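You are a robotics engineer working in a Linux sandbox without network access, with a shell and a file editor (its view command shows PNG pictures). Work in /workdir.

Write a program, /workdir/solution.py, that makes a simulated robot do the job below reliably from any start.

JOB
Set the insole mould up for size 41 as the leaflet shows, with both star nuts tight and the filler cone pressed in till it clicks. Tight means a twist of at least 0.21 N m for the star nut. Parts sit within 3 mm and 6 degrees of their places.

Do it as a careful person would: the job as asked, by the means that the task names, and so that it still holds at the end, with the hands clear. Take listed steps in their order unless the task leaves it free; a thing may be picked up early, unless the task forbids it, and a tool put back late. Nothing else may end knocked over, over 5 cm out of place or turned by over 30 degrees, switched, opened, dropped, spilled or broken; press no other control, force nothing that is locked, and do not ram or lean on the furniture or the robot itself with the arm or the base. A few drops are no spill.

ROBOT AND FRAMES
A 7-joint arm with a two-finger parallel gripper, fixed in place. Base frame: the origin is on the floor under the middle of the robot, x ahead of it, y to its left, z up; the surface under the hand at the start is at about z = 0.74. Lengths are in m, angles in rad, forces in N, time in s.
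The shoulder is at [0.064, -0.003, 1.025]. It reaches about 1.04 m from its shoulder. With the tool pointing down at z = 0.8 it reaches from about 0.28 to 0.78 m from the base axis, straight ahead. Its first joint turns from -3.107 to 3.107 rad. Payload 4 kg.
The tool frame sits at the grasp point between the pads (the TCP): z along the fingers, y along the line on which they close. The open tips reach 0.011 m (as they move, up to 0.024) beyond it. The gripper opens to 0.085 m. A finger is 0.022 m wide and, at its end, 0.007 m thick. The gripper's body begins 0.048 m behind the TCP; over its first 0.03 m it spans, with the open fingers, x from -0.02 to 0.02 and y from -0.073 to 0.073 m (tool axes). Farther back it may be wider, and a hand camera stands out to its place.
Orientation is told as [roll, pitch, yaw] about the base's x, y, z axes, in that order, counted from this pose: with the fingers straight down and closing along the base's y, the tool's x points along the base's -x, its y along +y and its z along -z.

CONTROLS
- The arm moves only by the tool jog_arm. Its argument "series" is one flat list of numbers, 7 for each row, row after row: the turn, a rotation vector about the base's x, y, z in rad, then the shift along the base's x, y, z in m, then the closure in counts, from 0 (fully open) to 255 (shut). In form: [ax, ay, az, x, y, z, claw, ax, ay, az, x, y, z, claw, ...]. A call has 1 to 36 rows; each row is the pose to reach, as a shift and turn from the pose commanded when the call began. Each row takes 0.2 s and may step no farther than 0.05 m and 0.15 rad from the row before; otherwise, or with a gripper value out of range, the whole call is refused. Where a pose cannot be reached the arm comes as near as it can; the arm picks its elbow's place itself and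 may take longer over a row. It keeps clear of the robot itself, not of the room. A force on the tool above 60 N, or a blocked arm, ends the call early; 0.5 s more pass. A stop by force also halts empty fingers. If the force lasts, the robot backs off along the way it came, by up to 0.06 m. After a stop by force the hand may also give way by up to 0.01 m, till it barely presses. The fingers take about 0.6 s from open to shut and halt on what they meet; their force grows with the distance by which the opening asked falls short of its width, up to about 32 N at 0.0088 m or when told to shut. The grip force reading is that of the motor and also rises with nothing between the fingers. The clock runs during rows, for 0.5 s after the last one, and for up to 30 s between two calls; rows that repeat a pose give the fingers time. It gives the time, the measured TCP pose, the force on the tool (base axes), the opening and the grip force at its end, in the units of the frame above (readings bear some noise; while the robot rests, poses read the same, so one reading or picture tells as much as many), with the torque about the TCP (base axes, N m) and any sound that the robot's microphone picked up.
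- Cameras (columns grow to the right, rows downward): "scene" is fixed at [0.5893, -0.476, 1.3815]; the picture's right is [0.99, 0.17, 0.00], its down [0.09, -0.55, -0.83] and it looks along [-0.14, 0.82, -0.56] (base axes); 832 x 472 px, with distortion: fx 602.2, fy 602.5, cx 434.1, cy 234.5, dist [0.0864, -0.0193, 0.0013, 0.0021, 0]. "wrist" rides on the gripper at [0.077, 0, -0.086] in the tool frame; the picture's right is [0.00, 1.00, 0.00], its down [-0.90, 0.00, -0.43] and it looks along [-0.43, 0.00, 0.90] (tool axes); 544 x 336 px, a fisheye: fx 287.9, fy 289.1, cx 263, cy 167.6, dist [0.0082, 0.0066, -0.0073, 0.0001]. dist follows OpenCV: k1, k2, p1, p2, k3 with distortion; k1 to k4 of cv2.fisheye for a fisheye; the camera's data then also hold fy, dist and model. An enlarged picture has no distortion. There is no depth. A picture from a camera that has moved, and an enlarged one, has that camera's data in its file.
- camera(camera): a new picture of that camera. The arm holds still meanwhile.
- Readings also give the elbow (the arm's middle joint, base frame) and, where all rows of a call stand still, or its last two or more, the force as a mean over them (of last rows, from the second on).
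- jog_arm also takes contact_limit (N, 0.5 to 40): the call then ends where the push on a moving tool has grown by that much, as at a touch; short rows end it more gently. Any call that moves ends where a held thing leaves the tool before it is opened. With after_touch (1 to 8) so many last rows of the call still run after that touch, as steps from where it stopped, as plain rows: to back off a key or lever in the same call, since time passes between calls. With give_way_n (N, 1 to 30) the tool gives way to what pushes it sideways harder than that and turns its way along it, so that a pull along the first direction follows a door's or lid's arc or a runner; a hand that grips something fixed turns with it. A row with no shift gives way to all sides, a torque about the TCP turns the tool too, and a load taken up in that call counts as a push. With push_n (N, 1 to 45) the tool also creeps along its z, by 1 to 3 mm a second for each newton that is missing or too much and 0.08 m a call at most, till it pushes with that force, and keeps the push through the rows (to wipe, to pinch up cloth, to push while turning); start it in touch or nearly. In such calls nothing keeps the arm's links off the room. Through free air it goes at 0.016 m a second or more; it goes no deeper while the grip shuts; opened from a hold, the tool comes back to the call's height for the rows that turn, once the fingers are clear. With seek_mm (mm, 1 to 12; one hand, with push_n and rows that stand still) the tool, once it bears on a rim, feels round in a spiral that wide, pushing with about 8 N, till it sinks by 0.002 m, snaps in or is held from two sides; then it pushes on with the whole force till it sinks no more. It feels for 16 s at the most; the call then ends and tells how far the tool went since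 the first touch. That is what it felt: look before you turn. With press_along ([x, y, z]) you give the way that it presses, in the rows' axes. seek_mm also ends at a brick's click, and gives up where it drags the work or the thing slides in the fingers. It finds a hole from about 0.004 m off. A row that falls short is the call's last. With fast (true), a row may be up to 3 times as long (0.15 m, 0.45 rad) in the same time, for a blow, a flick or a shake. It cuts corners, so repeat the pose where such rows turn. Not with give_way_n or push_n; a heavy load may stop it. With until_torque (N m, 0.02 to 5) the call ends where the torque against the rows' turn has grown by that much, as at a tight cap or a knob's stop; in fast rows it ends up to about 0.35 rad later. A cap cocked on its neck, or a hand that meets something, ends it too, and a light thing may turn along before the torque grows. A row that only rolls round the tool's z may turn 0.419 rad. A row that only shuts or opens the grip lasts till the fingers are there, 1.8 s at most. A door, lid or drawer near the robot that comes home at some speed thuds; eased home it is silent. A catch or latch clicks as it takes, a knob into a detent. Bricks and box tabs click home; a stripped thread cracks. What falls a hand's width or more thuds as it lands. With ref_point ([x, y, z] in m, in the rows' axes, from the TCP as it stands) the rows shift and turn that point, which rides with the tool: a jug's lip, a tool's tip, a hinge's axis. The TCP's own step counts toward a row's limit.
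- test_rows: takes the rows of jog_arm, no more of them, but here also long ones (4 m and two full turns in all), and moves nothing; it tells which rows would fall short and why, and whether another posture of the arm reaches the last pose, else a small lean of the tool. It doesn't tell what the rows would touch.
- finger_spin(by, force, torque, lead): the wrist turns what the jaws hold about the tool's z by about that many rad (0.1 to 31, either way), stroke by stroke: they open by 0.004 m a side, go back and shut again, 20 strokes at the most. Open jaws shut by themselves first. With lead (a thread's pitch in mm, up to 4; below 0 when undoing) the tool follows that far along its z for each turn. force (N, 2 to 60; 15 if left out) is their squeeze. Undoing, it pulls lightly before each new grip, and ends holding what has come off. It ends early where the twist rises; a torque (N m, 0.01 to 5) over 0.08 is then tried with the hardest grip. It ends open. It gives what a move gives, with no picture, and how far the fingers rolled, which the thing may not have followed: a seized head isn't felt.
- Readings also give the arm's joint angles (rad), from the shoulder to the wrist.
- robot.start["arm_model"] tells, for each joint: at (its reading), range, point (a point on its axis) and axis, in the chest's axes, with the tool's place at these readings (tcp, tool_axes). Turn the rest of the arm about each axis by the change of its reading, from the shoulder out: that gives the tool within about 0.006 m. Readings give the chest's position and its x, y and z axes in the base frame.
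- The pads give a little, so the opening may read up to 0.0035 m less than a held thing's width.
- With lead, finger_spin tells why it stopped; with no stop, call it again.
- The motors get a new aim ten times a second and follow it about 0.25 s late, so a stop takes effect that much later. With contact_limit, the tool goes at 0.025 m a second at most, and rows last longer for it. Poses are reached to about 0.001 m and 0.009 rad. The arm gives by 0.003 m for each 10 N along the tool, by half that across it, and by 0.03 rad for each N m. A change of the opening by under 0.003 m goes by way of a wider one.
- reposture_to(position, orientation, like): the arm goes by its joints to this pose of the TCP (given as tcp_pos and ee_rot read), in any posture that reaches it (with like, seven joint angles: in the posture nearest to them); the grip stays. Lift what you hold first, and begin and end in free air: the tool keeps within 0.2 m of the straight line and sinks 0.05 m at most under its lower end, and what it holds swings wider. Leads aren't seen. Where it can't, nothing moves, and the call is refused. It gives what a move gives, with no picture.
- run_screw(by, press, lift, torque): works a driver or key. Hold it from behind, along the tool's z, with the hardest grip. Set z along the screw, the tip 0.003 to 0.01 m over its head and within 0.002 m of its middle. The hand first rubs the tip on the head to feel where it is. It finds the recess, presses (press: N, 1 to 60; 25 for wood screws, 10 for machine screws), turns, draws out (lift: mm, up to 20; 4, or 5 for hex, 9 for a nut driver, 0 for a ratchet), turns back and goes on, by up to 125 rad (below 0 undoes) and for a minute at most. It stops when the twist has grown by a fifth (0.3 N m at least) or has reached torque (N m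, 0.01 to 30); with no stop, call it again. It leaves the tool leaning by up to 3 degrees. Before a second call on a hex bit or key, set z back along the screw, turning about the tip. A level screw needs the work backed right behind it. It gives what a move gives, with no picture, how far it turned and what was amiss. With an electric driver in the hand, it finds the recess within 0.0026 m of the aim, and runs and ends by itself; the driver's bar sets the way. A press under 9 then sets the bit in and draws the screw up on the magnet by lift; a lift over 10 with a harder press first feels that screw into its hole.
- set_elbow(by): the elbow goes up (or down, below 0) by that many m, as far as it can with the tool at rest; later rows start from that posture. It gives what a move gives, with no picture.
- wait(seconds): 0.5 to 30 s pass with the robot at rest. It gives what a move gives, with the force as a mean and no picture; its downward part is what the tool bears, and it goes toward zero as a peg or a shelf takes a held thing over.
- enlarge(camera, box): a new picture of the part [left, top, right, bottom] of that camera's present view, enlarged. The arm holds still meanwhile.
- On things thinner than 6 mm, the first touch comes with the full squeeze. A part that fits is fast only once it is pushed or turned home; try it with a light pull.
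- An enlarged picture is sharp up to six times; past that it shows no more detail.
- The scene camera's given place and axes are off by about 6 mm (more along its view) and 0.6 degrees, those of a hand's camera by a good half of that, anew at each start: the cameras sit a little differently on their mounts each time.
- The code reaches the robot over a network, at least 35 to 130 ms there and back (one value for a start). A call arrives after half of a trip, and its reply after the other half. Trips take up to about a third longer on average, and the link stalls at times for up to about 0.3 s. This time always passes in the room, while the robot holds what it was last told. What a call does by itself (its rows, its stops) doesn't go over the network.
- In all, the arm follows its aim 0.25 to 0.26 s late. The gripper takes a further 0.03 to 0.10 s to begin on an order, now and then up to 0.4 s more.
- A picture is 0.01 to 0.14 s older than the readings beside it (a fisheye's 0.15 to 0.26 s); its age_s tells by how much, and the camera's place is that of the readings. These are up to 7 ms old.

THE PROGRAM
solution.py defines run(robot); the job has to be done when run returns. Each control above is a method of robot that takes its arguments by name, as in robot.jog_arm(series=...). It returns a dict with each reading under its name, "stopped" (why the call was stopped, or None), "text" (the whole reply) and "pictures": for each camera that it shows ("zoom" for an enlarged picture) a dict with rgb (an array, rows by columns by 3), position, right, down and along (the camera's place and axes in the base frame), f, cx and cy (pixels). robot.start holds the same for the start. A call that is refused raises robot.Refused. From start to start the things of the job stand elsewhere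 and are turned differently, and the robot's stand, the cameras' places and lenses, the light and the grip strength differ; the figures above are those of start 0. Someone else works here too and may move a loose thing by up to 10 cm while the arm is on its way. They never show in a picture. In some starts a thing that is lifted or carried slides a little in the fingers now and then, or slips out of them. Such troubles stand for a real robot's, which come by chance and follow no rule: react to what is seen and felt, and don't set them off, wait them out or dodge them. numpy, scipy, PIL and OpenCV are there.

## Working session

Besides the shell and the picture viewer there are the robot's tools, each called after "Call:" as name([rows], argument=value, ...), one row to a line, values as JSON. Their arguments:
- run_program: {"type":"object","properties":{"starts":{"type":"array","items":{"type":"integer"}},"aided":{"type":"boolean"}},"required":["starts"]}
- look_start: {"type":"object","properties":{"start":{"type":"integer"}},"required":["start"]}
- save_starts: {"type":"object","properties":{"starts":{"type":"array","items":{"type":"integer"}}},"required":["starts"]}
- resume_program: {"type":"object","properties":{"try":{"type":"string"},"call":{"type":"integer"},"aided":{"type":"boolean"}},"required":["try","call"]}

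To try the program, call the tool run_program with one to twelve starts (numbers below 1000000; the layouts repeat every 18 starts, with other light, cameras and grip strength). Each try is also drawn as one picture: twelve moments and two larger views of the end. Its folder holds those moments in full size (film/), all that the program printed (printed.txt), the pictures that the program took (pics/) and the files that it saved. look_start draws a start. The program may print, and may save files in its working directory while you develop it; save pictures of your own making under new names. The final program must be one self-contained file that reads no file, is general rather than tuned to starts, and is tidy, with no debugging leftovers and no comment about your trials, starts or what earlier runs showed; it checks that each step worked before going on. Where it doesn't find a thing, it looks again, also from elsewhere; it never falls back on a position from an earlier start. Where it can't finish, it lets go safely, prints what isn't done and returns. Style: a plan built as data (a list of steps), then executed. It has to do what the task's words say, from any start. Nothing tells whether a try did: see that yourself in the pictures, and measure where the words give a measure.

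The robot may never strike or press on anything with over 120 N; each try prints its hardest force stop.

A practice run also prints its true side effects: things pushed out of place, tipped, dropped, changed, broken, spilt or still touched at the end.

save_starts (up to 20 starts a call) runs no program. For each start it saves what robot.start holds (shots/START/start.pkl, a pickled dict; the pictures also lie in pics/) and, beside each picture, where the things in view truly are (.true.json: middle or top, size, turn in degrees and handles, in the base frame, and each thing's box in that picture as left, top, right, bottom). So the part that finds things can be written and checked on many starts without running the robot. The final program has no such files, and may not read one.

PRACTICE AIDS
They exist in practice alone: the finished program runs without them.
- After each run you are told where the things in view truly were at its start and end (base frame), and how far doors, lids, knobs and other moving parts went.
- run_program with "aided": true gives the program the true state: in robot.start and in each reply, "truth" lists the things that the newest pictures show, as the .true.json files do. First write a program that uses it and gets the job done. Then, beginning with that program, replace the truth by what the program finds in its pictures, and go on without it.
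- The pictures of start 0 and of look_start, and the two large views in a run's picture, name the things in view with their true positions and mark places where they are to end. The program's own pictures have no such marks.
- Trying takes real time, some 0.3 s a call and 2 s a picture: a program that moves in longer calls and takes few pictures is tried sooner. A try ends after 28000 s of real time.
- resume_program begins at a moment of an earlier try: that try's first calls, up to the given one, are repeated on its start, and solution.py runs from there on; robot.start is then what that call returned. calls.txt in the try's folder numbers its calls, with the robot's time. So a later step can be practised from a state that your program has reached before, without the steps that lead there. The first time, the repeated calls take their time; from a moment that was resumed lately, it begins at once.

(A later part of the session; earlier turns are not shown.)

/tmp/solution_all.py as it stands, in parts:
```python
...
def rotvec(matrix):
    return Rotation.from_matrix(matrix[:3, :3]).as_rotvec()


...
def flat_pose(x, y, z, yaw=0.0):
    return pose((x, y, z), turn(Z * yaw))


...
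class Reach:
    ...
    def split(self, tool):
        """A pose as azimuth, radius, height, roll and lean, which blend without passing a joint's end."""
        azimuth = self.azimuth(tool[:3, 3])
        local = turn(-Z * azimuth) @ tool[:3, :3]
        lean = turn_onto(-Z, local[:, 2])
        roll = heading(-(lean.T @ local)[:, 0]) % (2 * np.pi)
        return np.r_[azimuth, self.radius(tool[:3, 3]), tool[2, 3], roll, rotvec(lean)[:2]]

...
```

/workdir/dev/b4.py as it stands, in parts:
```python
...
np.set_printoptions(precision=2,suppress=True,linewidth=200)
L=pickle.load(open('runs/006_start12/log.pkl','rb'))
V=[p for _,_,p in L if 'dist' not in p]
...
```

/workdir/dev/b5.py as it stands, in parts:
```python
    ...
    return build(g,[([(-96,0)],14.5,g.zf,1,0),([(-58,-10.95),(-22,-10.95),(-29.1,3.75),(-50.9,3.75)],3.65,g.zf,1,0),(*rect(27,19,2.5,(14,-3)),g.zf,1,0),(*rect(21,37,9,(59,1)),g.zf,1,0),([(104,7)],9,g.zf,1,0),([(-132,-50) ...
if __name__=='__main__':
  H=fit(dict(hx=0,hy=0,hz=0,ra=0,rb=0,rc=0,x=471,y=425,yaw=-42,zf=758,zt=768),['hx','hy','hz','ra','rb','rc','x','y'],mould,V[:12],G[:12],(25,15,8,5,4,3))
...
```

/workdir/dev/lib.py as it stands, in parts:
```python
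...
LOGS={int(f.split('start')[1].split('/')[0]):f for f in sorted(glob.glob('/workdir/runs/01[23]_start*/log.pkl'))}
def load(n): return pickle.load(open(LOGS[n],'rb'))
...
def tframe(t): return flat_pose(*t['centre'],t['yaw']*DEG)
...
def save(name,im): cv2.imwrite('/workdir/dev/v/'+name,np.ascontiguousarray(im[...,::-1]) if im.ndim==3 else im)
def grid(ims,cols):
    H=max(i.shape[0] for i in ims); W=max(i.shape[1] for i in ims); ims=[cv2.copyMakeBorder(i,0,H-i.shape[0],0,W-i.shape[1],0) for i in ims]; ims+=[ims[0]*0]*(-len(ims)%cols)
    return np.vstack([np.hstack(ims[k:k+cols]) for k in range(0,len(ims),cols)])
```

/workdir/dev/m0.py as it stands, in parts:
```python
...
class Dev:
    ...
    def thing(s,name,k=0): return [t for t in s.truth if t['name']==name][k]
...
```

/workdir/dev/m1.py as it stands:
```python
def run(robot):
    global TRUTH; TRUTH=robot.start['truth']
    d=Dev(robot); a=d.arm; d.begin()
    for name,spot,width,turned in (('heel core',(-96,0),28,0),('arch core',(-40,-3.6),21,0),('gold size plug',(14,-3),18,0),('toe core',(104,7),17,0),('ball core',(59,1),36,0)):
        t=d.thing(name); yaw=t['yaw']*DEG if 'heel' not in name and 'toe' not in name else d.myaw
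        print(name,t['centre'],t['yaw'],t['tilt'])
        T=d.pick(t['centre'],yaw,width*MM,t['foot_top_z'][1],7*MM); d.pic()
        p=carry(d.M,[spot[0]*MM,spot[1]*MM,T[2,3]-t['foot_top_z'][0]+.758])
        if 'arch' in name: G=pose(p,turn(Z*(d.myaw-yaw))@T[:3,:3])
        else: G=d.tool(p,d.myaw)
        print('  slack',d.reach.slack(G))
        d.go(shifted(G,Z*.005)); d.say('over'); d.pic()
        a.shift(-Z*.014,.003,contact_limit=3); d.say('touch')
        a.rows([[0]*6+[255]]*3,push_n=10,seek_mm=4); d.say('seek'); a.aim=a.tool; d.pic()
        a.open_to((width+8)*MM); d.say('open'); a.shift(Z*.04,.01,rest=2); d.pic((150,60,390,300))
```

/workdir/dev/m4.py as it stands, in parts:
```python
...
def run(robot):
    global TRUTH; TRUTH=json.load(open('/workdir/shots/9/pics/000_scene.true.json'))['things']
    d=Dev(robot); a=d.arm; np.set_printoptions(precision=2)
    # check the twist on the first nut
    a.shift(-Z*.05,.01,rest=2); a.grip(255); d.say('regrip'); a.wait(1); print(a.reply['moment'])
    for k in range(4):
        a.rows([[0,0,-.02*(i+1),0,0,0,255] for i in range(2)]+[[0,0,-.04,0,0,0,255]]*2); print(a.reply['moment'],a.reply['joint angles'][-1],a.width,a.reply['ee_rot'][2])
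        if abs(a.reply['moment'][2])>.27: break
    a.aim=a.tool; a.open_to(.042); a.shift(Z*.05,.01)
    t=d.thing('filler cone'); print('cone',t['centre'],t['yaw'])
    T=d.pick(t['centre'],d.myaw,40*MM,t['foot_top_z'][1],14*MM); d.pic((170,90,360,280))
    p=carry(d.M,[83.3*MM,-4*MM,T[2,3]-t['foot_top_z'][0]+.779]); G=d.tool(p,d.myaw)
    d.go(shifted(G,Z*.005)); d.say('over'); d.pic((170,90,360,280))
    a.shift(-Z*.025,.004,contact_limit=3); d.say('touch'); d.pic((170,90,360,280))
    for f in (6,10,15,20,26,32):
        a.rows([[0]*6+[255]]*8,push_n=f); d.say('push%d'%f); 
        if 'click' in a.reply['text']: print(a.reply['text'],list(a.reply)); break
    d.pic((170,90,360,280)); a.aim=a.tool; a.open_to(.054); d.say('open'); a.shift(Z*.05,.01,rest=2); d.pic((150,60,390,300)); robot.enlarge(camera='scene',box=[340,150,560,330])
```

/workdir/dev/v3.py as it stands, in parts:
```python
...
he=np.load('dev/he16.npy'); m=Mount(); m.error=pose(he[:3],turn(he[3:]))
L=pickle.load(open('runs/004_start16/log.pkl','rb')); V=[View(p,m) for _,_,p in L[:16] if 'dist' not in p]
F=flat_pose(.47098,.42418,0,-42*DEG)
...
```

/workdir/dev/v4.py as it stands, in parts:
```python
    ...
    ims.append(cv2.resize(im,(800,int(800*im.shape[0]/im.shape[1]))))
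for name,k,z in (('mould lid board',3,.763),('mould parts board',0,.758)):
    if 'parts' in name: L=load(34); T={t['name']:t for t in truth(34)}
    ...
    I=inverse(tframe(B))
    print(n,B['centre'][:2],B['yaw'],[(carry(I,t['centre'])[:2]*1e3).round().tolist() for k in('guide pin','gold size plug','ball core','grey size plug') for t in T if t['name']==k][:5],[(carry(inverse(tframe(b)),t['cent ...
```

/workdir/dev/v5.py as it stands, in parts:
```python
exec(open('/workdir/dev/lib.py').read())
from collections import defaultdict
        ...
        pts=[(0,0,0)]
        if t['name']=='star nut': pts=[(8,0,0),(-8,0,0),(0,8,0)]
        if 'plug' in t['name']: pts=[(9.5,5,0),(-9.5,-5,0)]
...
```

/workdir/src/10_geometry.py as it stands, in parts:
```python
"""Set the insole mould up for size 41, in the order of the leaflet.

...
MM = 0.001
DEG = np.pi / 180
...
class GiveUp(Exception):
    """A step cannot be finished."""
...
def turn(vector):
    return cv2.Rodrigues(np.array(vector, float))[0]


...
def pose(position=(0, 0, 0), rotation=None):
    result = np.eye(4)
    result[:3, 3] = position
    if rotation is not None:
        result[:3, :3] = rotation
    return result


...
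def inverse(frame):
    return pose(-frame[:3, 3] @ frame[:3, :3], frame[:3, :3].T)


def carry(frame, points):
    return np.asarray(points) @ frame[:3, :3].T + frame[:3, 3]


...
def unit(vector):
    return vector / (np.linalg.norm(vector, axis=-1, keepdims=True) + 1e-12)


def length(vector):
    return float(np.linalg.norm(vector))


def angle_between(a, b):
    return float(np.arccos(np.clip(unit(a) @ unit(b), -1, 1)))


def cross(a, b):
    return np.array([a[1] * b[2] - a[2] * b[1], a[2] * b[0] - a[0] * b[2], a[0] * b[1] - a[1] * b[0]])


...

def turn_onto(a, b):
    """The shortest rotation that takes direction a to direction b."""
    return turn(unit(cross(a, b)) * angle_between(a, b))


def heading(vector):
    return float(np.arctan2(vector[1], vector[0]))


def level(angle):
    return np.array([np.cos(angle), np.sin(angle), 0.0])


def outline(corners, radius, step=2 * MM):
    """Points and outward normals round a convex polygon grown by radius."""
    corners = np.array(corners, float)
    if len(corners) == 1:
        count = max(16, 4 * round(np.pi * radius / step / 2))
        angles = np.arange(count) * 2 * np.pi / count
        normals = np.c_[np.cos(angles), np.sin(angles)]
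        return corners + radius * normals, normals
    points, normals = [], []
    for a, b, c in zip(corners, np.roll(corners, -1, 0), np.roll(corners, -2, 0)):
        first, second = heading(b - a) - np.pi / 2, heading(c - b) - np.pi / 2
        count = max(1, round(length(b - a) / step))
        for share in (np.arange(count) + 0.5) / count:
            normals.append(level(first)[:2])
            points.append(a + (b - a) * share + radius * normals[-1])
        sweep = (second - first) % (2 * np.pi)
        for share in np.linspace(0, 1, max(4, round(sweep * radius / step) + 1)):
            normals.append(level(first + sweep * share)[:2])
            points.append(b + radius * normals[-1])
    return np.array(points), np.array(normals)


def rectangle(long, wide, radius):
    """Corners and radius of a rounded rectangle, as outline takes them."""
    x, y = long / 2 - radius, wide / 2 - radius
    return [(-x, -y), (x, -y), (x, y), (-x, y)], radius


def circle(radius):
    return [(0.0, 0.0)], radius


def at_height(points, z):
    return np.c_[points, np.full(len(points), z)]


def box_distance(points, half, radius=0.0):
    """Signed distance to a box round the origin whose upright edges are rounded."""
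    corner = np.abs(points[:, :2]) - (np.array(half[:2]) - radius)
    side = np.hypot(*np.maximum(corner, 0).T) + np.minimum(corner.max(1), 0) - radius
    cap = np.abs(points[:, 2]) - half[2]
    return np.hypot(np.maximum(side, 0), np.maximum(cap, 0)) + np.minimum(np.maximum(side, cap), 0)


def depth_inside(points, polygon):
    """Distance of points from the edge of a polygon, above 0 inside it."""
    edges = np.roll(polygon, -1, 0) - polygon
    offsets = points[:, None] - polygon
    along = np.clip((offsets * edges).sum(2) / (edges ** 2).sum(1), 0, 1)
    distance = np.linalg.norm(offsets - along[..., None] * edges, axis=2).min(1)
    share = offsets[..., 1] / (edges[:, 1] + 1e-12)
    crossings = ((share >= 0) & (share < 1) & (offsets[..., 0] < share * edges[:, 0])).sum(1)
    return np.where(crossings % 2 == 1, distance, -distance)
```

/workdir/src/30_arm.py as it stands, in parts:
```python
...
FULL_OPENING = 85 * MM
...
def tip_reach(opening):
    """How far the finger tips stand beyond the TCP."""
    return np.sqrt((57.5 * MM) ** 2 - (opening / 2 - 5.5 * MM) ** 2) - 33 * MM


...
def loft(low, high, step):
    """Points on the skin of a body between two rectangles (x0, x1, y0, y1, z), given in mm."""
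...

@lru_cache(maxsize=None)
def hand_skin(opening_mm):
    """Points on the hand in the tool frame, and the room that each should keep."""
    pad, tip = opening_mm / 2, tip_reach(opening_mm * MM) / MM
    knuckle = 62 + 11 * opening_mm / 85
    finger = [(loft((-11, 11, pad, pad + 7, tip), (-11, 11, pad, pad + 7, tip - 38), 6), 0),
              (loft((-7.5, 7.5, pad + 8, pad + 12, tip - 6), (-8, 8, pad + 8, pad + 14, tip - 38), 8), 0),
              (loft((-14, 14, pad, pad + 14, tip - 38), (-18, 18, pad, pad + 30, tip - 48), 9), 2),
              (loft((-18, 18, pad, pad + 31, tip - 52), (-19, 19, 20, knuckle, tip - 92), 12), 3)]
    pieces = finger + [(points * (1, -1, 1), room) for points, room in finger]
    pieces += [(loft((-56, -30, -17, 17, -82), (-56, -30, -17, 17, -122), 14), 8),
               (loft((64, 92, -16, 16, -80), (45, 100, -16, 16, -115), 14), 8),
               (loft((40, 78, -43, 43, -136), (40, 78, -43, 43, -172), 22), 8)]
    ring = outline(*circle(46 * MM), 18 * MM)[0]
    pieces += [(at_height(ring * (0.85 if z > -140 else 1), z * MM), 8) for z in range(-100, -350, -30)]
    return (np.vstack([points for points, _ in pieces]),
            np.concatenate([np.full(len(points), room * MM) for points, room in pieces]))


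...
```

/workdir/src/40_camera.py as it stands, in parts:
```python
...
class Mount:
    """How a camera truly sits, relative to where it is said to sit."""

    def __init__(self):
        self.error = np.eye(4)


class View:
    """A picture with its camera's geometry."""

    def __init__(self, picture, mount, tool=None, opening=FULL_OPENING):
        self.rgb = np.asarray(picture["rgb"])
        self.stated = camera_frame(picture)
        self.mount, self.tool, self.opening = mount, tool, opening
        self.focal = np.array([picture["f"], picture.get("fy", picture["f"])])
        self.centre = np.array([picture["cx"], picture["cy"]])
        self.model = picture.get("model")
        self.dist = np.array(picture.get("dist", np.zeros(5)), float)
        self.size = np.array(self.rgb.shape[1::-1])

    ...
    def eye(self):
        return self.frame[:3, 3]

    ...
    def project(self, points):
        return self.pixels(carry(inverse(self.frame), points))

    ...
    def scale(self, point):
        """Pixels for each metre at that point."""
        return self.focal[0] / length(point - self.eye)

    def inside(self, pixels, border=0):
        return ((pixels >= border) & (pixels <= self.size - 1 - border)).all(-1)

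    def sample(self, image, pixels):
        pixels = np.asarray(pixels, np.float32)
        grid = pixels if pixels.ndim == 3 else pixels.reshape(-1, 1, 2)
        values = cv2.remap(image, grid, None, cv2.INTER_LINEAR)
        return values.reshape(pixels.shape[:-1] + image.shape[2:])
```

```bash
cd /workdir; python3 - <<'E'
s=open('src/10_geometry.py').read()
a=s.index('def outline('); b=s.index('def at_height')
s=s[:a]+'''def outline(corners, radius, step=2 * MM):
    """Points and outward normals round a point, a convex quadrangle or a fine polygon, grown by radius."""
    corners = np.array(corners, float)
    if len(corners) == 1:
        count = max(24, 12 * round(np.pi * radius / step / 6))
        angles = np.arange(count) * 2 * np.pi / count
        normals = np.c_[np.cos(angles), np.sin(angles)]
        return corners + radius * normals, normals
    if len(corners) > 4:
        normals = unit(np.roll(corners, -1, 0) - np.roll(corners, 1, 0))[:, ::-1] * (1, -1)
        return corners + radius * normals, normals
    points, normals = [], []
    for a, b, c in zip(corners, np.roll(corners, -1, 0), np.roll(corners, -2, 0)):
        first, second = heading(b - a) - np.pi / 2, heading(c - b) - np.pi / 2
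        count = max(1, round(length(b - a) / step))
        for share in (np.arange(count) + 0.5) / count:
            normals.append(level(first)[:2])
            points.append(a + (b - a) * share + radius * normals[-1])
        sweep = (second - first) % (2 * np.pi)
        count = max(2, round(sweep * radius / step))
        for share in (np.arange(count) + 0.5) / count:
            normals.append(level(first + sweep * share)[:2])
            points.append(b + radius * normals[-1])
    return np.array(points), np.array(normals)


def rectangle(long, wide, radius, x=0.0, y=0.0):
    """Corners and radius of a rounded rectangle, as outline takes them."""
    a, b = long / 2 - radius, wide / 2 - radius
    return [(x - a, y - b), (x + a, y - b), (x + a, y + b), (x - a, y + b)], radius


def circle(radius, x=0.0, y=0.0):
    return [(x, y)], radius


'''+s[b:]
a=s.index('def box_distance'); b=s.index('def depth_inside')
s=s[:a]+s[b:]
s=s.replace('''def turn_onto(a, b):
    """The shortest rotation that takes direction a to direction b."""
    return turn(unit(cross(a, b)) * angle_between(a, b))
''','''def turn_onto(a, b):
    """The shortest rotation that takes direction a to direction b."""
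    axis = cross(a, b)
    return turn((unit(axis) if length(axis) > 1e-9 else Y) * angle_between(a, b))


def ramp(value, low, high):
    """0 at low, 1 at high and level beyond them."""
    return np.clip((value - low) / (high - low), 0, 1)
''')
open('src/10_geometry.py','w').write(s)
E
cat > src/20_things.py <<'E'
# ---------------------------------------------------------------- shapes

CREASE, BORDER, DARK_INSIDE, LIGHT_INSIDE = range(4)


class Solid:
    """A plan outline swept along z. In mm: its corners, and pairs of z and the outline's growth there."""

    def __init__(self, corners, profile):
        self.corners, self.profile = np.array(corners, float) * MM, np.array(profile, float) * MM
        widest = self.profile[:, 1].max()
        self.step = max(2 * MM, length(np.ptp(self.corners, axis=0)) / 40)
        rim, normals = outline(self.corners, widest, self.step)
        self.rings = np.array([at_height(rim + (grow - widest) * normals, z) for z, grow in self.profile])
        self.outward = at_height(normals, 0)
        self.sides = np.array([unit(at_height(normals * rise, -flare)) for rise, flare in np.diff(self.profile, axis=0)])

    def between(self, low, high):
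        count = max(1, round(length(high - low) / self.step / np.sqrt(low.size / 3)))
        return [low + (high - low) * (k + 0.5) / count for k in range(count)]

    @cached_property
    def skin(self):
        bands = [ring for low, high in zip(self.rings, self.rings[1:]) for ring in self.between(low, high)]
        return np.vstack([*self.rings, *bands])

    def distance(self, points):
        if len(self.corners) == 1:
            plan = np.hypot(*(points[:, :2] - self.corners[0]).T)
        else:
            plan = -depth_inside(points[:, :2], self.corners)
        z = points[:, 2]
        side = plan - np.interp(z, *self.profile.T)
        cap = np.maximum(self.profile[0, 0] - z, z - self.profile[-1, 0])
        return np.hypot(np.maximum(side, 0), np.maximum(cap, 0)) + np.minimum(np.maximum(side, cap), 0)

    def edges(self, eye):
        """The edges that face the eye, in runs of points, tangents, outward directions and a role."""
        caps = np.tile(Z, (len(self.outward), 1))
        faces = np.array([-caps, *self.sides, caps])
        seen = (faces * (eye - self.rings[[0, *range(len(self.rings))]])).sum(2) > 0
        along = np.cross(Z, self.outward)
        for k, ring in enumerate(self.rings):
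            border = seen[k] != seen[k + 1]
            yield ring[border], along[border], (faces[k] + faces[k + 1])[border], BORDER
            if k in (0, len(self.rings) - 1):
                crease = seen[k] & seen[k + 1]
                yield ring[crease], along[crease], self.outward[crease], CREASE
        for low, high, side, facing in zip(self.rings, self.rings[1:], self.sides, seen[1:]):
            for k in np.flatnonzero(facing != np.roll(facing, -1)):
                pair = [k, (k + 1) % len(facing)]
                k = pair[np.abs((side[pair] * unit(eye - low[pair])).sum(1)).argmin()]
                points = np.array(self.between(low[k], high[k]))
                yield points, np.tile(high[k] - low[k], (len(points), 1)), np.tile(side[k], (len(points), 1)), BORDER


def prism(shape, low, high):
    corners, radius = shape
    return Solid(corners, [(low, radius), (high, radius)])


class Mark:
    """A flat outline seen from above, in mm. With half, only its near (1) or far (-1) half shows."""

    def __init__(self, shape, z, role=CREASE, half=0):
        corners, radius = np.array(shape[0], float) * MM, shape[1] * MM
        points, normals = outline(corners, radius, max(2 * MM, length(np.ptp(corners, axis=0)) / 40))
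        self.points, self.outward = at_height(points, z * MM), at_height(normals, 0)
        self.role, self.half = role, half

    def edges(self, eye):
        sight = unit(eye - self.points)
        shown = (sight[:, 2] > 0.3) & (self.half * (sight * self.outward).sum(1) >= -0.03)
        yield self.points[shown], np.cross(Z, self.outward[shown]), self.outward[shown], self.role


@dataclass(eq=False)
class Kind:
    """What one sort of thing is like; the fields from colour on are for loose parts."""
    name: str
    solids: list
    marks: list = field(default_factory=list)
    hollow: Solid = None
    outlined: bool = True  # whether the first solid's edges show, besides the marks
    colour: object = None
    rests: tuple = ()  # ways to lie: what points down, and after how many degrees it looks alike
    grips: tuple = ()  # lines along which the fingers may close on the first solid
    period: float = 0  # degrees after which it fits its seat again; 0 for any turn
    two_sided: bool = False

    @cached_property
    def skin(self):
        return np.vstack([solid.skin for solid in self.solids])

    @cached_property
    def radius(self):
        return np.linalg.norm(self.skin, axis=1).max()

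    def height(self, rotation):
        """How far the origin is above the lowest point."""
        return -(self.skin @ rotation[2, :3]).min()

    def distance(self, points):
        distance = np.min([solid.distance(points) for solid in self.solids], axis=0)
        return np.maximum(distance, -self.hollow.distance(points)) if self.hollow else distance

    def edges(self, frame, eye):
        """Points on the visible edges, unit steps across them as the eye sees it, and their roles."""
        local = carry(inverse(frame), eye)
        runs = [run for piece in self.solids[:self.outlined] for run in piece.edges(local)]
        plain = sum(len(run[0]) for run in runs)
        runs += [run for mark in self.marks for run in mark.edges(local)]
        points, along, outward = (np.vstack([run[k] for run in runs]) for k in range(3))
        roles = np.concatenate([np.full(len(run[0]), run[3]) for run in runs])
        sight = unit(local - points)
        across = unit(np.cross(along, sight))
        across *= np.sign((across * outward).sum(1, keepdims=True) + 1e-9)
        shown = np.ones(len(points), bool)
        if self.outlined:
            rays = points[:, None] + sight[:, None] * np.array([4, 9, 15, 22, 30, 40])[:, None] * MM
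            depth = self.solids[0].distance(rays.reshape(-1, 3)).reshape(len(points), -1)
            shown = depth.min(1) > np.where(np.arange(len(points)) < plain, -0.8 * MM, -2 * MM)
        return carry(frame, points[shown]), across[shown] @ frame[:3, :3].T, roles[shown]


@dataclass(eq=False)
class Thing:
    kind: Kind
    frame: np.ndarray
    seat: np.ndarray = None  # its pose in the mould, once it is there

    @property
    def position(self):
        return self.frame[:3, 3]

    @property
    def skin(self):
        return carry(self.frame, self.kind.skin)

    def distance(self, points):
        return self.kind.distance(carry(inverse(self.frame), points))


# ---------------------------------------------------------------- colours

def vivid(hue, spread, least):
    """A test for a colour: hue and spread in degrees, and the least saturation."""
    def likeness(tones):
        along = tones[..., 0] * np.cos(hue * DEG) + tones[..., 1] * np.sin(hue * DEG)
        aside = np.abs(tones[..., 1] * np.cos(hue * DEG) - tones[..., 0] * np.sin(hue * DEG))
        return ramp(along, 0.7 * least, 1.2 * least) * ramp(np.arctan2(aside, along), 1.3 * spread * DEG, 0.7 * spread * DEG)
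    return likeness


def neutral(darkest, lightest):
    """A test for grey between two brightnesses, counted from the bench's."""
    def likeness(tones):
        return (ramp(np.hypot(tones[..., 0], tones[..., 1]), 0.17, 0.08)
                * ramp(tones[..., 2], darkest - 0.1, darkest + 0.1) * ramp(tones[..., 2], lightest + 0.1, lightest - 0.1))
    return likeness


BENCH_CAST = (-0.205, -0.16)
BENCH_GREEN = vivid(-142, 30, 0.13)
WOOD = vivid(-60, 16, 0.2)
PALE = neutral(0.1, 9)
BLACK = neutral(-9, -0.02)


# ---------------------------------------------------------------- the mould and its parts (mm)

POCKET_FLOOR, CAVITY_FLOOR, MOULD_TOP, PLATE_TOP, STUD_TOP = 14, 19, 29, 39, 54
STUDS = [(0, -57), (0, 57)]
PIN_HOLES = [(-132, -50), (132, -50)]
FILLER_HOLE = (82, -3)
HEEL_AT, ARCH_AT, PLUG_AT, BALL_AT, TOE_AT = (-96, 0), (-40, -3.6), (14, -3), (59, 1), (104, 7)
ARCH_CORNERS = np.array([(-18, -7.35), (18, -7.35), (10.9, 7.35), (-10.9, 7.35)])
CAVITY = [(-131, 0), (-127, -13), (-120, -22), (-108, -29), (-88, -32), (-25, -37), (30, -43.5), (60, -43.5),
          (85, -38), (105, -28), (120, -15), (131, 10), (119, 33), (103, 41), (85, 45), (56, 46), (12, 32),
          (-26, 27), (-88, 32), (-108, 29), (-121, 21)]
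POCKETS = [circle(14.5, *HEEL_AT), (ARCH_CORNERS + ARCH_AT, 3.65), rectangle(27, 19, 2.5, *PLUG_AT),
           rectangle(21, 37, 9, *BALL_AT), circle(9, *TOE_AT)]
PLATE_HOLES = ([circle(5.1, *spot) for spot in STUDS] + [circle(5.5, *spot) for spot in PIN_HOLES]
               + [circle(6.1, *FILLER_HOLE)])
STAR = [(14.1 + 1.9 * np.cos(6 * angle)) * level(angle)[:2] for angle in np.arange(0, 360, 7.5) * DEG]
ROUND = tuple(level(angle * DEG) for angle in range(0, 180, 15))

MOULD = Kind("mould", [prism(rectangle(310, 144, 8), 0, MOULD_TOP)]
             + [prism(circle(4, *spot), MOULD_TOP, STUD_TOP) for spot in STUDS],
             marks=[Mark(rectangle(310, 144, 8), MOULD_TOP - 0.5)]
             + [Mark(shape, CAVITY_FLOOR, DARK_INSIDE) for shape in POCKETS]
             + [Mark(circle(5.6, *spot), MOULD_TOP, DARK_INSIDE) for spot in PIN_HOLES],
             hollow=Solid(CAVITY, [(CAVITY_FLOOR, -3), (CAVITY_FLOOR + 3, -1), (200, -1)]), outlined=False)
PARTS_BOARD = Kind("parts board", [prism(rectangle(190, 290, 8), 0, 18)],
                   marks=[Mark(circle(6, 0, 30), 18, DARK_INSIDE)])
LID_BOARD = Kind("lid board", [prism(rectangle(240, 310, 8), 0, 9)]
                 + [prism(rectangle(90, 12, 1, -42, y), 9, 23) for y in (-112, 112)],
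                 marks=[Mark(rectangle(90, 12, 1, -42, y), 23) for y in (-112, 112)])
LEAFLET = Kind("leaflet", [prism(rectangle(420, 300, 1), -4, 0)])
LEAFLET_STANCE = pose((0, 0, 0), turn(X * 62 * DEG)) @ pose((0, 150 * MM, 0))

HEEL = Kind("heel core", [prism(circle(14), -7, 7)], colour=vivid(-5, 20, 0.5),
            rests=((-Z, 0), (X, 180)), grips=(*ROUND, Z), two_sided=True)
ARCH = Kind("arch core", [prism((ARCH_CORNERS, 3.15), -7, 7)], colour=vivid(140, 22, 0.35),
            rests=((-Z, 360), (-Y, 180), (Y, 180)), grips=(Y, Z), period=360, two_sided=True)
PLUG = Kind("size plug 41", [prism(rectangle(26, 18, 2), -7, 7)], colour=vivid(-82, 14, 0.3),
            rests=((-Z, 180), (Y, 180), (X, 180)), grips=(X, Y, Z), period=360)
SPARE_PLUG = Kind("size plug 43", PLUG.solids)
BALL = Kind("ball core", [prism(rectangle(20, 36, 8.5), -7, 7)], colour=vivid(-150, 18, 0.55),
            rests=((-Z, 180), (X, 180)), grips=(X, Y, Z), period=180, two_sided=True)
TOE = Kind("toe core", [prism(circle(8.5), -7, 7)], colour=vivid(54, 22, 0.45),
           rests=((-Z, 0), (X, 180)), grips=(*ROUND, Z), two_sided=True)
PIN = Kind("guide pin", [Solid([(0, 0)], [(-22.5, 3.5), (-20, 5), (20, 5), (22.5, 3.5)])],
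           rests=((-Z, 0), (X, 180)), grips=ROUND, two_sided=True)
PLATE = Kind("clear plate", [prism(rectangle(60, 15.8, 3), -10, 18.5), prism(rectangle(290, 136, 7), -20, -10)],
             marks=[Mark(shape, z, LIGHT_INSIDE, half) for shape in PLATE_HOLES for z, half in ((-10, 1), (-20, -1))]
             + [Mark(rectangle(290, 136, 7), -10)], colour=BLACK, rests=((-Z, 360),), grips=(Y,), period=360)
NUT = Kind("star nut", [prism((STAR, 0), -4.5, 9.5), prism(circle(8), -9.5, -4.5)],
           marks=[Mark(circle(4.6), 9.5, DARK_INSIDE)], colour=BLACK,
           rests=((-Z, 60), (Z, 60), (Y, 360)), grips=(*(level(angle * DEG) for angle in (30, 90, 150)),))
CONE = Kind("filler cone", [Solid([(0, 0)], [(-24.5, 5.7), (-14.6, 5.7), (-14.5, 10), (-2, 10), (15, 19.6), (24.5, 19.6)])],
            marks=[Mark(circle(17.7), 24.5)], colour=vivid(-52, 16, 0.62),
            rests=((-Z, 0), (Z, 0), (unit(np.array([0.966, 0, -0.26])), 360)), grips=ROUND)


E
python3 - <<'E'
s=open('/workdir/src/40_camera.py').read()
s=s.replace('''    """How a camera truly sits, relative to where it is said to sit."""

    def __init__(self):
        self.error = np.eye(4)
''','''    """How the camera truly sits, relative to where it is said to sit, and how it renders grey."""

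    def __init__(self):
        self.offsets = np.zeros(6)
        self.grey = np.zeros(3, np.float32)

    @property
    def error(self):
        return pose(self.offsets[:3], turn(self.offsets[3:]))

    def balance(self, views):
        """Take the colour cast and the exposure from the green bench top."""
        tones = np.vstack([view.raw_tones[::3, ::3].reshape(-1, 3) for view in views])
        tones = tones[(tones[:, 0] + tones[:, 1] < -0.2) & (tones[:, 0] < 0)]
        if len(tones) < 500:
            raise GiveUp("the bench is not in sight")
        bench = np.median(tones, axis=0)
        bench = np.median(tones[np.linalg.norm(tones[:, :2] - bench[:2], axis=1) < 0.08], axis=0)
        self.grey = np.float32(bench - (*BENCH_CAST, 0))
''')
s=s.replace('''    def __init__(self, picture, mount, tool=None, opening=FULL_OPENING):''','''    def __init__(self, picture, mount, tool=None, opening=FULL_OPENING):''')
s=s.rstrip('\n')+'''

    @cached_property
    def raw_tones(self):
        """Redness, blueness and brightness on a log scale, so that shade leaves the first two alone."""
        red, green, blue = np.log(cv2.GaussianBlur(np.float32(self.rgb), (0, 0), 0.6) + 10).transpose(2, 0, 1)
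        return np.dstack([red - green, blue - green, (red + green + blue) / 3])

    def tones(self, blur=0.0):
        tones = self.raw_tones - self.mount.grey
        return cv2.GaussianBlur(tones, (0, 0), blur) if blur > 0.4 else tones

    def cover(self, clouds, margin):
        """A mask of what lies behind each of these convex clouds of points."""
        mask = np.zeros(self.rgb.shape[:2], np.uint8)
        for cloud in clouds:
            cloud = cloud[(cloud - self.eye) @ self.frame[:3, 2] > 5 * MM]
            if len(cloud) > 2:
                hull = cv2.convexHull(np.int32(np.round(self.project(cloud))))
                cv2.fillConvexPoly(mask, hull, 1)
                cv2.polylines(mask, [hull], True, 1, 1 + int(2 * margin * self.focal[0]))
        return mask

    def open_area(self, things=(), margin=0.02):
        """A mask of the pixels that neither the fingers nor these things hide."""
        fingers = [carry(self.tool, points) for points, _ in finger_pieces(round(self.opening / MM))]
        return np.float32(1 - self.cover(fingers + [thing.skin for thing in things], margin))


class Chart:
    """Views laid flat on one level of the room."""

    def __init__(self, views, centre, half, cell, hiding=(), margin=0.02):
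        self.cell, self.middle = cell, round(half / cell)
        steps = np.arange(-self.middle, self.middle + 1) * cell
        self.points = centre + np.stack(np.broadcast_arrays(steps[:, None], steps[None], 0.0), -1)
        self.layers = []
        for view in views:
            pixels = view.project(self.points)
            steep = ramp(unit(view.eye - self.points)[..., 2], 0.4, 0.9) ** 2
            weight = view.sample(view.open_area(hiding, margin), pixels) * view.inside(pixels, 1) * steep
            self.layers.append((view.sample(view.tones(0.4 * cell * view.scale(centre)), pixels), np.float32(weight)))

    @cached_property
    def weight(self):
        return sum(weight for _, weight in self.layers)

    def share(self, colour):
        """How much each cell is of that colour: from -1 to 1, and 0 where nothing was seen."""
        return np.float32(sum((2 * colour(tones) - 1) * weight for tones, weight in self.layers) / (self.weight + 0.02))

    def sweep(self, maps, offsets, weights, half):
        """The weighted sum of each map at its offset, for every cell within half of the middle."""
        span = round(half / self.cell)
        total = np.zeros((2 * span + 1,) * 2, np.float32)
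        corners = np.clip(np.int32(np.round(offsets[:, :2] / self.cell)) + self.middle - span, 0, 2 * (self.middle - span))
        for image, (i, j), weight in zip(maps, corners, np.float32(weights)):
            total += weight * image[i:i + len(total), j:j + len(total)]
        return total

    def peak(self, scores):
        """The best score of a sweep, and its place."""
        i, j = np.array(np.unravel_index(scores.argmax(), scores.shape)) + self.middle - len(scores) // 2
        return float(scores.max()), self.points[i, j]


'''
open('/workdir/src/40_camera.py','w').write(s)
s=open('/workdir/src/30_arm.py').read()
a=s.index('@lru_cache(maxsize=None)\ndef hand_skin'); b=s.index('    pieces += [(loft((-56')
s=s[:a]+'''@lru_cache(maxsize=None)
def finger_pieces(opening_mm):
    """Convex pieces of the fingers as points in the tool frame, each with the room (mm) that it should keep."""
    pad, tip = opening_mm / 2, tip_reach(opening_mm * MM) / MM
    knuckle = 62 + 11 * opening_mm / 85
    finger = [(loft((-11, 11, pad, pad + 7, tip), (-11, 11, pad, pad + 7, tip - 38), 6), 0),
              (loft((-7.5, 7.5, pad + 8, pad + 12, tip - 6), (-8, 8, pad + 8, pad + 14, tip - 38), 8), 0),
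              (loft((-14, 14, pad, pad + 14, tip - 38), (-18, 18, pad, pad + 30, tip - 48), 9), 2),
              (loft((-18, 18, pad, pad + 31, tip - 52), (-19, 19, 20, knuckle, tip - 92), 12), 3)]
    return finger + [(points * (1, -1, 1), room) for points, room in finger]


@lru_cache(maxsize=None)
def hand_skin(opening_mm):
    """Points on the whole hand in the tool frame, and the room that each should keep."""
    pieces = list(finger_pieces(opening_mm))
'''+s[b:]
open('/workdir/src/30_arm.py','w').write(s)
E
cat > src/50_vision.py <<'E'
# ---------------------------------------------------------------- fitting shapes to pictures

TONE_WEIGHTS = np.float32([1, 1, 0.6])
RESTING = np.array([20 * MM, 20 * MM, 0, 0, 0, 15 * DEG])
MOUNT_PLAY = np.array([3 * MM, 3 * MM, 6 * MM, 0.4 * DEG, 0.4 * DEG, 0.4 * DEG])


def edge_search(view, area, points, across, roles, reach):
    """For each model edge: how far across it the picture's edge lies, and how plain that is (0 to 1)."""
    pixels = view.project(points)
    step = view.project(points + across * reach / 10) - pixels
    stride = np.linalg.norm(step, axis=1)
    softness = max(1.0, 1.6 * view.focal[0] / 1700)
    line_pixels = pixels[:, None] + np.arange(-12, 13)[:, None] * step[:, None]
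    profile = view.sample(view.tones(max(0.8 * np.median(stride), 0.6 * softness)), line_pixels)
    change = (profile[:, 4:] - profile[:, :-4]) * np.maximum(1, 0.9 * softness / stride)[:, None, None]
    contrast = np.linalg.norm(change * TONE_WEIGHTS, axis=2)
    contrast *= np.select([roles[:, None] == DARK_INSIDE, roles[:, None] == LIGHT_INSIDE],
                          [change[..., 2] > 0, change[..., 2] < 0.02], 1)
    inner = contrast[:, 1:-1]
    peaks = (inner >= contrast[:, :-2]) & (inner > contrast[:, 2:])
    best = (peaks * np.sqrt(inner) * np.exp(-(np.arange(-9, 10) / 12) ** 2)).argmax(1)
    rows = np.arange(len(points))
    before, top, after = (contrast[rows, best + k] for k in range(3))
    offset = (best - 9 + np.clip(0.5 * (after - before) / (2 * top - before - after + 1e-6), -1, 1)) * reach / 10
    usable = view.sample(area, line_pixels[:, [6, 18]]).min(1) > 0.5
    return offset, ramp(top, 0.02, 0.1) * peaks[rows, best], usable


def fit(kind, frame, views, play, reaches, axes=np.eye(3), hiding=(), floor=0.0, calibrate=False):
    """Move a shape, within its play along and about the axes, onto its edges in the views.

    Gives the pose and, for each view, the share of the edges that is found there.
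    """
    mount = views[0].mount
    areas = [view.open_area(hiding, 0.008) for view in views]
    play = np.r_[play, MOUNT_PLAY * calibrate] + 1e-9
    state = np.r_[np.zeros(6), mount.offsets]
    moved = frame
    for reach in (*reaches, None):
        slopes, gaps, weights, support = [], [], [], []
        for view, area in zip(views, areas):
            points, across, roles = kind.edges(moved, view.eye)
            grain = max(0.3 * MM, 0.6 / view.scale(moved[:3, 3]))
            span = max(reach or 0, 4 * grain)
            offset, plain, usable = edge_search(view, area, points, across, roles, span)
            usable &= points[:, 2] > floor
            support.append((plain * ramp(abs(offset), 2.5 * grain, 1.2 * grain))[usable].sum() / max(usable.sum(), 20))
            camera = view.frame[:3, :3]
            slope = np.c_[across @ axes, np.cross(points - moved[:3, 3], across) @ axes,
                          -across @ camera, -np.cross(points - view.eye, across) @ camera]
            slopes.append(slope[usable] / (span / 4))
            gaps.append(offset[usable] / (span / 4))
            weights.append(plain[usable])
        if reach is None:
            return moved, np.array(support)
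        slope, gap, weight = np.vstack(slopes) * play, np.concatenate(gaps), np.concatenate(weights)
        known = np.where(play > 1e-8, state / play, 0)
        change = np.zeros(12)
        for width in (4, 2, 1, 1):
            trust = 0.3 * weight / (1 + ((gap - slope @ change) / width) ** 2) ** 2
            change = np.linalg.solve((slope.T * trust) @ slope + np.eye(12), slope.T @ (trust * gap) - known)
        state = state + change * play
        moved = pose(frame[:3, 3] + axes @ state[:3], turn(axes @ state[3:6]) @ frame[:3, :3])
        if calibrate:
            mount.offsets = state[6:]


def colour_match(kind, frame, view):
    """How well the shape's border parts its colour from the surroundings, from 0 to 1."""
    if kind.colour is None:
        return 1.0
    points, across, roles = kind.edges(frame, view.eye)
    points, across, tones = points[roles == BORDER], across[roles == BORDER], view.tones()
    inner, outer = (kind.colour(view.sample(tones, view.project(points + across * gap))) for gap in (-2 * MM, 2 * MM))
    return float(np.clip(inner.mean() - 0.7 * outer.mean(), 0, 1))


def stances(kind, rests):
    for down, period in rests:
        for yaw in range(0, period or 1, 10):
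            yield turn(Z * yaw * DEG) @ turn_onto(down, -Z)


def search_shape(kind, view, frames, half, floor=0.0, keep=4):
    """Try each pose within half of its place; gives the few that match the picture best."""
    centre = frames[0][:3, 3]
    chart = Chart([view], centre, half + 1.2 * kind.radius + 6 * MM, max(0.7 * MM, 1 / view.scale(centre)))
    tones, weight = chart.layers[0]
    seen = cv2.erode(np.float32(weight > 0), np.ones((7, 7)))
    slopes = [ndimage.gaussian_filter(tones * TONE_WEIGHTS, (1, 1, 0), order=order) for order in ((1, 0, 0), (0, 1, 0))]
    edge_maps = []
    for angle in np.arange(8) * np.pi / 8:
        along, aside = (np.linalg.norm(slopes[0] * np.cos(a) + slopes[1] * np.sin(a), axis=2) for a in (angle, angle + np.pi / 2))
        edge_maps.append(seen * np.maximum(along - aside, 0) / (along + 0.025))
    colour_map = chart.share(kind.colour) / 2 if kind.colour else None
    results = []
    for frame in frames:
        points, across, roles = kind.edges(frame, view.eye)
        points, across, roles = (array[points[:, 2] > floor] for array in (points, across, roles))
        flat = view.eye + (points - view.eye) * (centre[2] - view.eye[2]) / (points[:, 2:] - view.eye[2]) - frame[:3, 3] * (1, 1, 0)
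        sectors = np.int32(np.round(np.arctan2(across[:, 1], across[:, 0]) * 8 / np.pi)) % 8
        scores = chart.sweep([edge_maps[k] for k in sectors], flat, np.full(len(flat), 1 / (len(flat) + 12)), half)
        if kind.colour:
            rim, out = flat[roles == BORDER][::2], across[roles == BORDER][::2] * 2 * MM
            signs = np.repeat([1, -1], len(rim)) / len(rim)
            scores += 0.6 * chart.sweep(itertools.repeat(colour_map), np.vstack([rim - out, rim + out]), signs, half)
        score, place = chart.peak(scores)
        results.append((score, pose((*place[:2], frame[2, 3]), frame[:3, :3])))
    return [frame for _, frame in sorted(results, key=lambda result: -result[0])[:keep]]


E
cat > dev/t1.py <<'E'
exec(open('/workdir/dev/lib.py').read())
KIND={'heel core':HEEL,'arch core':ARCH,'gold size plug':PLUG,'ball core':BALL,'toe core':TOE,'star nut':NUT,'filler cone':CONE,'clear mould plate':PLATE,'guide pin':PIN,'insole mould':MOULD,'mould parts board':PARTS_BOARD,'mould lid board':LID_BOARD}
def draw(v,kind,frame,im=None,floor=0):
    im=v.rgb.copy() if im is None else im
    P,A,R=kind.edges(frame,v.eye)
    for p,r,q in zip(v.project(P),R,P):
        if q[2]>floor: cv2.circle(im,(int(round(p[0])),int(round(p[1]))),2 if v.focal[0]>700 else 1 if v.focal[0]>300 else 0,[(0,255,255),(255,255,0),(255,0,255),(255,0,255)][r],-1)
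    return im
def label(im,t,size=400):
    im=cv2.resize(im,(size,int(size*im.shape[0]/im.shape[1])),interpolation=cv2.INTER_AREA); cv2.putText(im,t,(3,14),0,.45,(255,255,255),1); return im
def setup(n):
    L=load(n); m=Mount(); V=[View(p,m,T) for T,p in L['survey']]; m.balance(V)
    C=[(t,View(p,m,T)) for t,T,p in L['close']]
    t,v=[c for c in C if c[0]['name']=='insole mould'][0]
    F=tframe(t); F[2,3]=.74
    F,s=fit(MOULD,F,V+[v],RESTING,np.array([12,8,5,3,2,1,1])*MM,calibrate=True)
    return L,m,V,C,F,s,t
if __name__=='__main__':
  for n in LOGS:
    t0=time.time(); L,m,V,C,F,s,t=setup(n); print(n,m.offsets[:3]*1e3,m.offsets[3:]/DEG,s,(F[:2,3]-t['centre'][:2])*1e3,round(heading(F[:,0])/DEG-t['yaw'],2),round(time.time()-t0,1))
E
python3 dev/t1.py
```

```text
19 [-0.08  1.    0.45] [ 0.16  0.3  -0.12] [0.4  0.83 0.71 0.85 0.55 0.92] [-1.24 -0.1 ] -0.21 0.2
24 [-1.28 -4.31 -5.69] [-0.39  0.46 -0.09] [0.   0.97 0.95 0.95 0.98 0.99] [-3.36  2.26] 0.63 0.2
31 [-0.95 -4.83  3.52] [ 0.01  0.14 -0.47] [0.   0.93 0.83 0.93 0.3  0.87] [-1.22  0.13] 0.15 0.2
33 [ 2.18 -3.2   6.31] [-0.33  0.33 -0.41] [0.   0.95 0.85 0.81 0.94 0.94] [0.32 0.3 ] -0.36 0.2
18 [-0.66 -1.52 -3.8 ] [-0.36  0.15  0.29] [0.   0.85 0.71 0.85 0.85 0.89] [-1.07  0.94] 0.39 0.2
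20 [-2.02 -3.22  3.22] [-0.16  0.13 -0.04] [0.   0.85 0.8  0.95 0.94 0.86] [-2.47  2.  ] 0.43 0.2
21 [ 2.43 -2.09 -0.34] [ 0.01  0.38 -0.18] [0.   0.75 0.94 0.96 0.98 0.9 ] [-0.54  0.47] -0.05 0.2
22 [ 1.08 -0.31 -7.87] [-0.01  0.16 -0.21] [0.   0.95 0.85 0.89 0.67 0.9 ] [-1.77  0.91] 0.42 0.2
23 [-0.54 -0.26 -3.46] [ 0.28 -0.05 -0.5 ] [0.   0.97 0.89 0.83 0.96 0.88] [-1.39  0.52] 0.23 0.2
25 [-1.33 -1.48 -6.24] [-0.52 -0.01 -0.44] [0.   0.95 0.88 0.86 0.84 0.87] [-2.4   2.32] 0.33 0.2
26 [ 0.62 -0.16  5.55] [ 0.05  0.35 -0.42] [0.   0.86 0.82 0.95 0.2  0.96] [-1.79  2.92] 0.51 0.2
27 [-0.83 -1.79  0.34] [ 0.1  -0.08 -0.19] [0.   0.97 0.86 0.91 0.95 0.94] [-2.58  1.91] 0.37 0.2
28 [-1.35  0.58  3.42] [-0.09 -0.29 -0.3 ] [0.   0.98 0.91 0.97 0.99 0.9 ] [-2.52  3.17] 0.63 0.2
32 [ 0.02 -1.41 -9.59] [-0.12  0.24  0.07] [0.   0.4  0.91 0.9  0.75 0.94] [-0.81  3.13] 0.38 0.2
34 [-0.1  -0.13  1.31] [-0.1  -0.09 -0.18] [0.   0.92 0.79 0.92 0.91 0.83] [-2.24  2.17] 0.32 0.2
35 [ 3.   -0.04 -1.36] [ 0.11  0.14 -0.06] [0.   0.76 0.68 0.76 0.86 0.68] [-0.52  2.31] 0.57 0.2
```

```bash
cd /workdir; cat > dev/t2.py <<'E'
exec(open('/workdir/dev/t1.py').read().split("if __name__")[0])
def resid(kind,F,V,names=None):
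    """per piece: dx dy dz dr"""
    for j,mk in enumerate(kind.marks):
        K=Kind('',kind.solids,[mk],outlined=False); A=[];b=[];w=[]
        for v in V:
            try: P,a,R=K.edges(F,v.eye)
            except Exception: continue
            if len(P)<3: continue
            o,pl,u=edge_search(v,v.open_area(),P,a,R,1.5*MM); al=a@F[:3,:3]; loc=carry(inverse(F),P); out=mk.outward[[np.linalg.norm(mk.points-l,axis=1).argmin() for l in loc]]
            A.append(np.c_[al,(al*out).sum(1)][u]); b.append(o[u]*1e3); w.append(pl[u])
        A,b,w=np.vstack(A),np.concatenate(b),np.concatenate(w); x=np.zeros(4)
        for k in range(6):
            W=w/(1+((b-A@x)/.2)**2); x=np.linalg.solve((A.T*W)@A+.01*np.eye(4),A.T@(W*b))
        print('  ',j,x,'mad %.2f'%np.median(abs(b-A@x)),len(b))
if __name__=='__main__':
  for f,F,sl in (('006_start12',flat_pose(.467,.359,.74,-45*DEG),slice(0,None)),('004_start16',flat_pose(.471,.425,.74,-42*DEG),slice(0,16))):
    L=pickle.load(open(f'runs/{f}/log.pkl','rb'))[sl]
    for fish in (0,1):
        m=Mount(); V=[View(p,m,pose(a,R)) for a,R,p in L if ('dist' in p)==fish]
        if not V: continue
        G,s=fit(MOULD,F,V,RESTING,np.array([12,8,5,3,2,1,1,1])*MM,calibrate=True)
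        print(f,fish,m.offsets[:3]*1e3,m.offsets[3:]/DEG,s,G[:2,3]*1e3,heading(G[:,0])/DEG); resid(MOULD,G,V)
E
python3 dev/t2.py
```

```text
006_start12 0 [ 0.51 -1.46  8.61] [ 0.07 -0.12 -0.14] [1.   0.99 0.98 0.93 0.96 1.   0.96 0.98 1.   0.98 0.99 0.98 0.99 0.98 1.   0.98 0.88 0.87 0.99 0.98 0.97] [467.41 359.31] -45.01247743584716
   0 [-0.07  0.05  0.23 -0.24] mad 0.11 556
   1 [-0.29  0.11 -0.74 -0.07] mad 0.11 412
   2 [-0.01  0.17 -0.45 -0.03] mad 0.09 748
   3 [ 0.12  0.05 -0.37 -0.06] mad 0.12 394
   4 [-0.11 -0.12  0.26 -0.07] mad 0.12 671
   5 [-0.2  -0.11  0.31 -0.12] mad 0.10 161
   6 [-0.16 -0.16 -0.29 -0.01] mad 0.13 168
   7 [-0.13 -0.08 -0.07 -0.01] mad 0.10 144
006_start12 1 [ 0.52 -1.7   8.76] [-0.06 -0.03 -0.14] [0.95 0.91 0.92 0.96 0.92 0.92 0.94 0.9  0.97] [467.49 359.28] -44.999970396539084
   0 [-0.06 -0.1   0.18 -0.01] mad 0.16 786
   1 [ 0.01 -0.06 -0.08 -0.31] mad 0.19 383
   2 [ 0.03 -0.01 -0.1  -0.22] mad 0.21 481
   3 [ 0.01 -0.03 -0.09 -0.25] mad 0.21 396
   4 [-0.07 -0.02  0.08 -0.25] mad 0.18 383
   5 [ 0.17  0.12 -0.42 -0.27] mad 0.21 177
   6 [-0.02 -0.12 -0.2  -0.4 ] mad 0.20 168
   7 [-0.47 -0.09  0.25 -0.42] mad 0.19 168
004_start16 0 [0.94 3.44 3.84] [-0.2   0.05 -0.17] [0.37 0.48 0.38 0.7  0.73 0.87 0.94 0.86 0.72 0.84 0.84 0.88] [470.91 424.14] -42.0486874676614
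   0 [-0.03 -0.05  0.59 -0.3 ] mad 0.17 449
   1 [ 0.05 -0.07  0.35 -0.27] mad 0.18 233
   2 [-0.05  0.02 -0.46 -0.12] mad 0.19 421
   3 [-0.15 -0.13 -0.24 -0.22] mad 0.19 267
   4 [ 0.32 -0.17 -1.29 -0.21] mad 0.24 400
   5 [-0.32  0.02  1.05 -0.25] mad 0.33 96
   6 [-0.82 -0.34 -1.18 -0.2 ] mad 0.12 72
   7 [ 0.65 -0.22 -0.74 -0.15] mad 0.28 72
004_start16 1 [1.4  3.14 3.83] [-0.15  0.07 -0.04] [0.66 0.58 0.68 0.63] [471.44 424.36] -42.09547237872648
   0 [ 0.07 -0.05 -0.08  0.11] mad 0.23 367
   1 [-0.16  0.08 -0.58 -0.42] mad 0.27 152
   2 [-0.02  0.08 -0.48 -0.37] mad 0.35 228
   3 [ 0.02  0.09 -0.25 -0.36] mad 0.37 176
   4 [-0.12 -0.1  -0.11 -0.34] mad 0.38 200
   5 [-0.   -0.13  0.15 -0.31] mad 0.37 72
   6 [ 0.12  0.13 -0.09 -0.27] mad 0.32 63
   7 [-0.48  0.17  0.27 -0.42] mad 0.44 72
```

```bash
cd /workdir; cat > dev/t3.py <<'E'
exec(open('/workdir/dev/t1.py').read().split("if __name__")[0])
want=sys.argv[1].split(','); ims=[]; rng=np.random.default_rng(0)
for n in LOGS:
    L,m,V,C,F,s,t=setup(n)
    for t,v in C:
        K=KIND[t['name']]
        if not any(w in t['name'] for w in want): continue
        t0=time.time(); c=np.array(t['centre'])+np.r_[rng.uniform(-.008,.008,2),0]; z0=t['foot_top_z'][0]; floor=.758 if K is PIN else 0
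        fr=[pose((*c[:2],z0+K.height(R)),R) for R in stances(K,K.rests)]
        res=[]
        for G in search_shape(K,v,fr,.015,floor):
            G,s=fit(K,G,[v],RESTING if K is not PLATE else RESTING+[0,0,.002,.03,.03,0],np.array([3,2,1,1])*MM,floor=floor); res.append((s[0]*(.3+.7*colour_match(K,G,v)),s[0],G))
        q,s,G=max(res,key=lambda r:r[0]); e=(G[:3,3]-t['centre'])*1e3; tilt=angle_between(G[:3,2],Z)/DEG
        other=max([r[0] for r in res if length(rotvec(r[2]@inverse(G)))>.5 and angle_between(r[2][:3,2],G[:3,2])>.5]+[0])
        txt=f"{n} q{q:.2f} s{s:.2f} o{other:.2f} t{tilt:.0f}/{t['tilt']} y{(heading(G[:,0])/DEG-t['yaw']+180)%360-180:.0f}"
        if len(sys.argv)>2: print(t['name'],txt,e,round(time.time()-t0,1))
        ims.append(label(draw(v,K,G,floor=floor),txt,266))
save('a.png',grid(ims,6))
E
time python3 dev/t3.py arch,cone
```

```text
real	0m8.184s
user	0m8.244s
sys	0m0.124s
```

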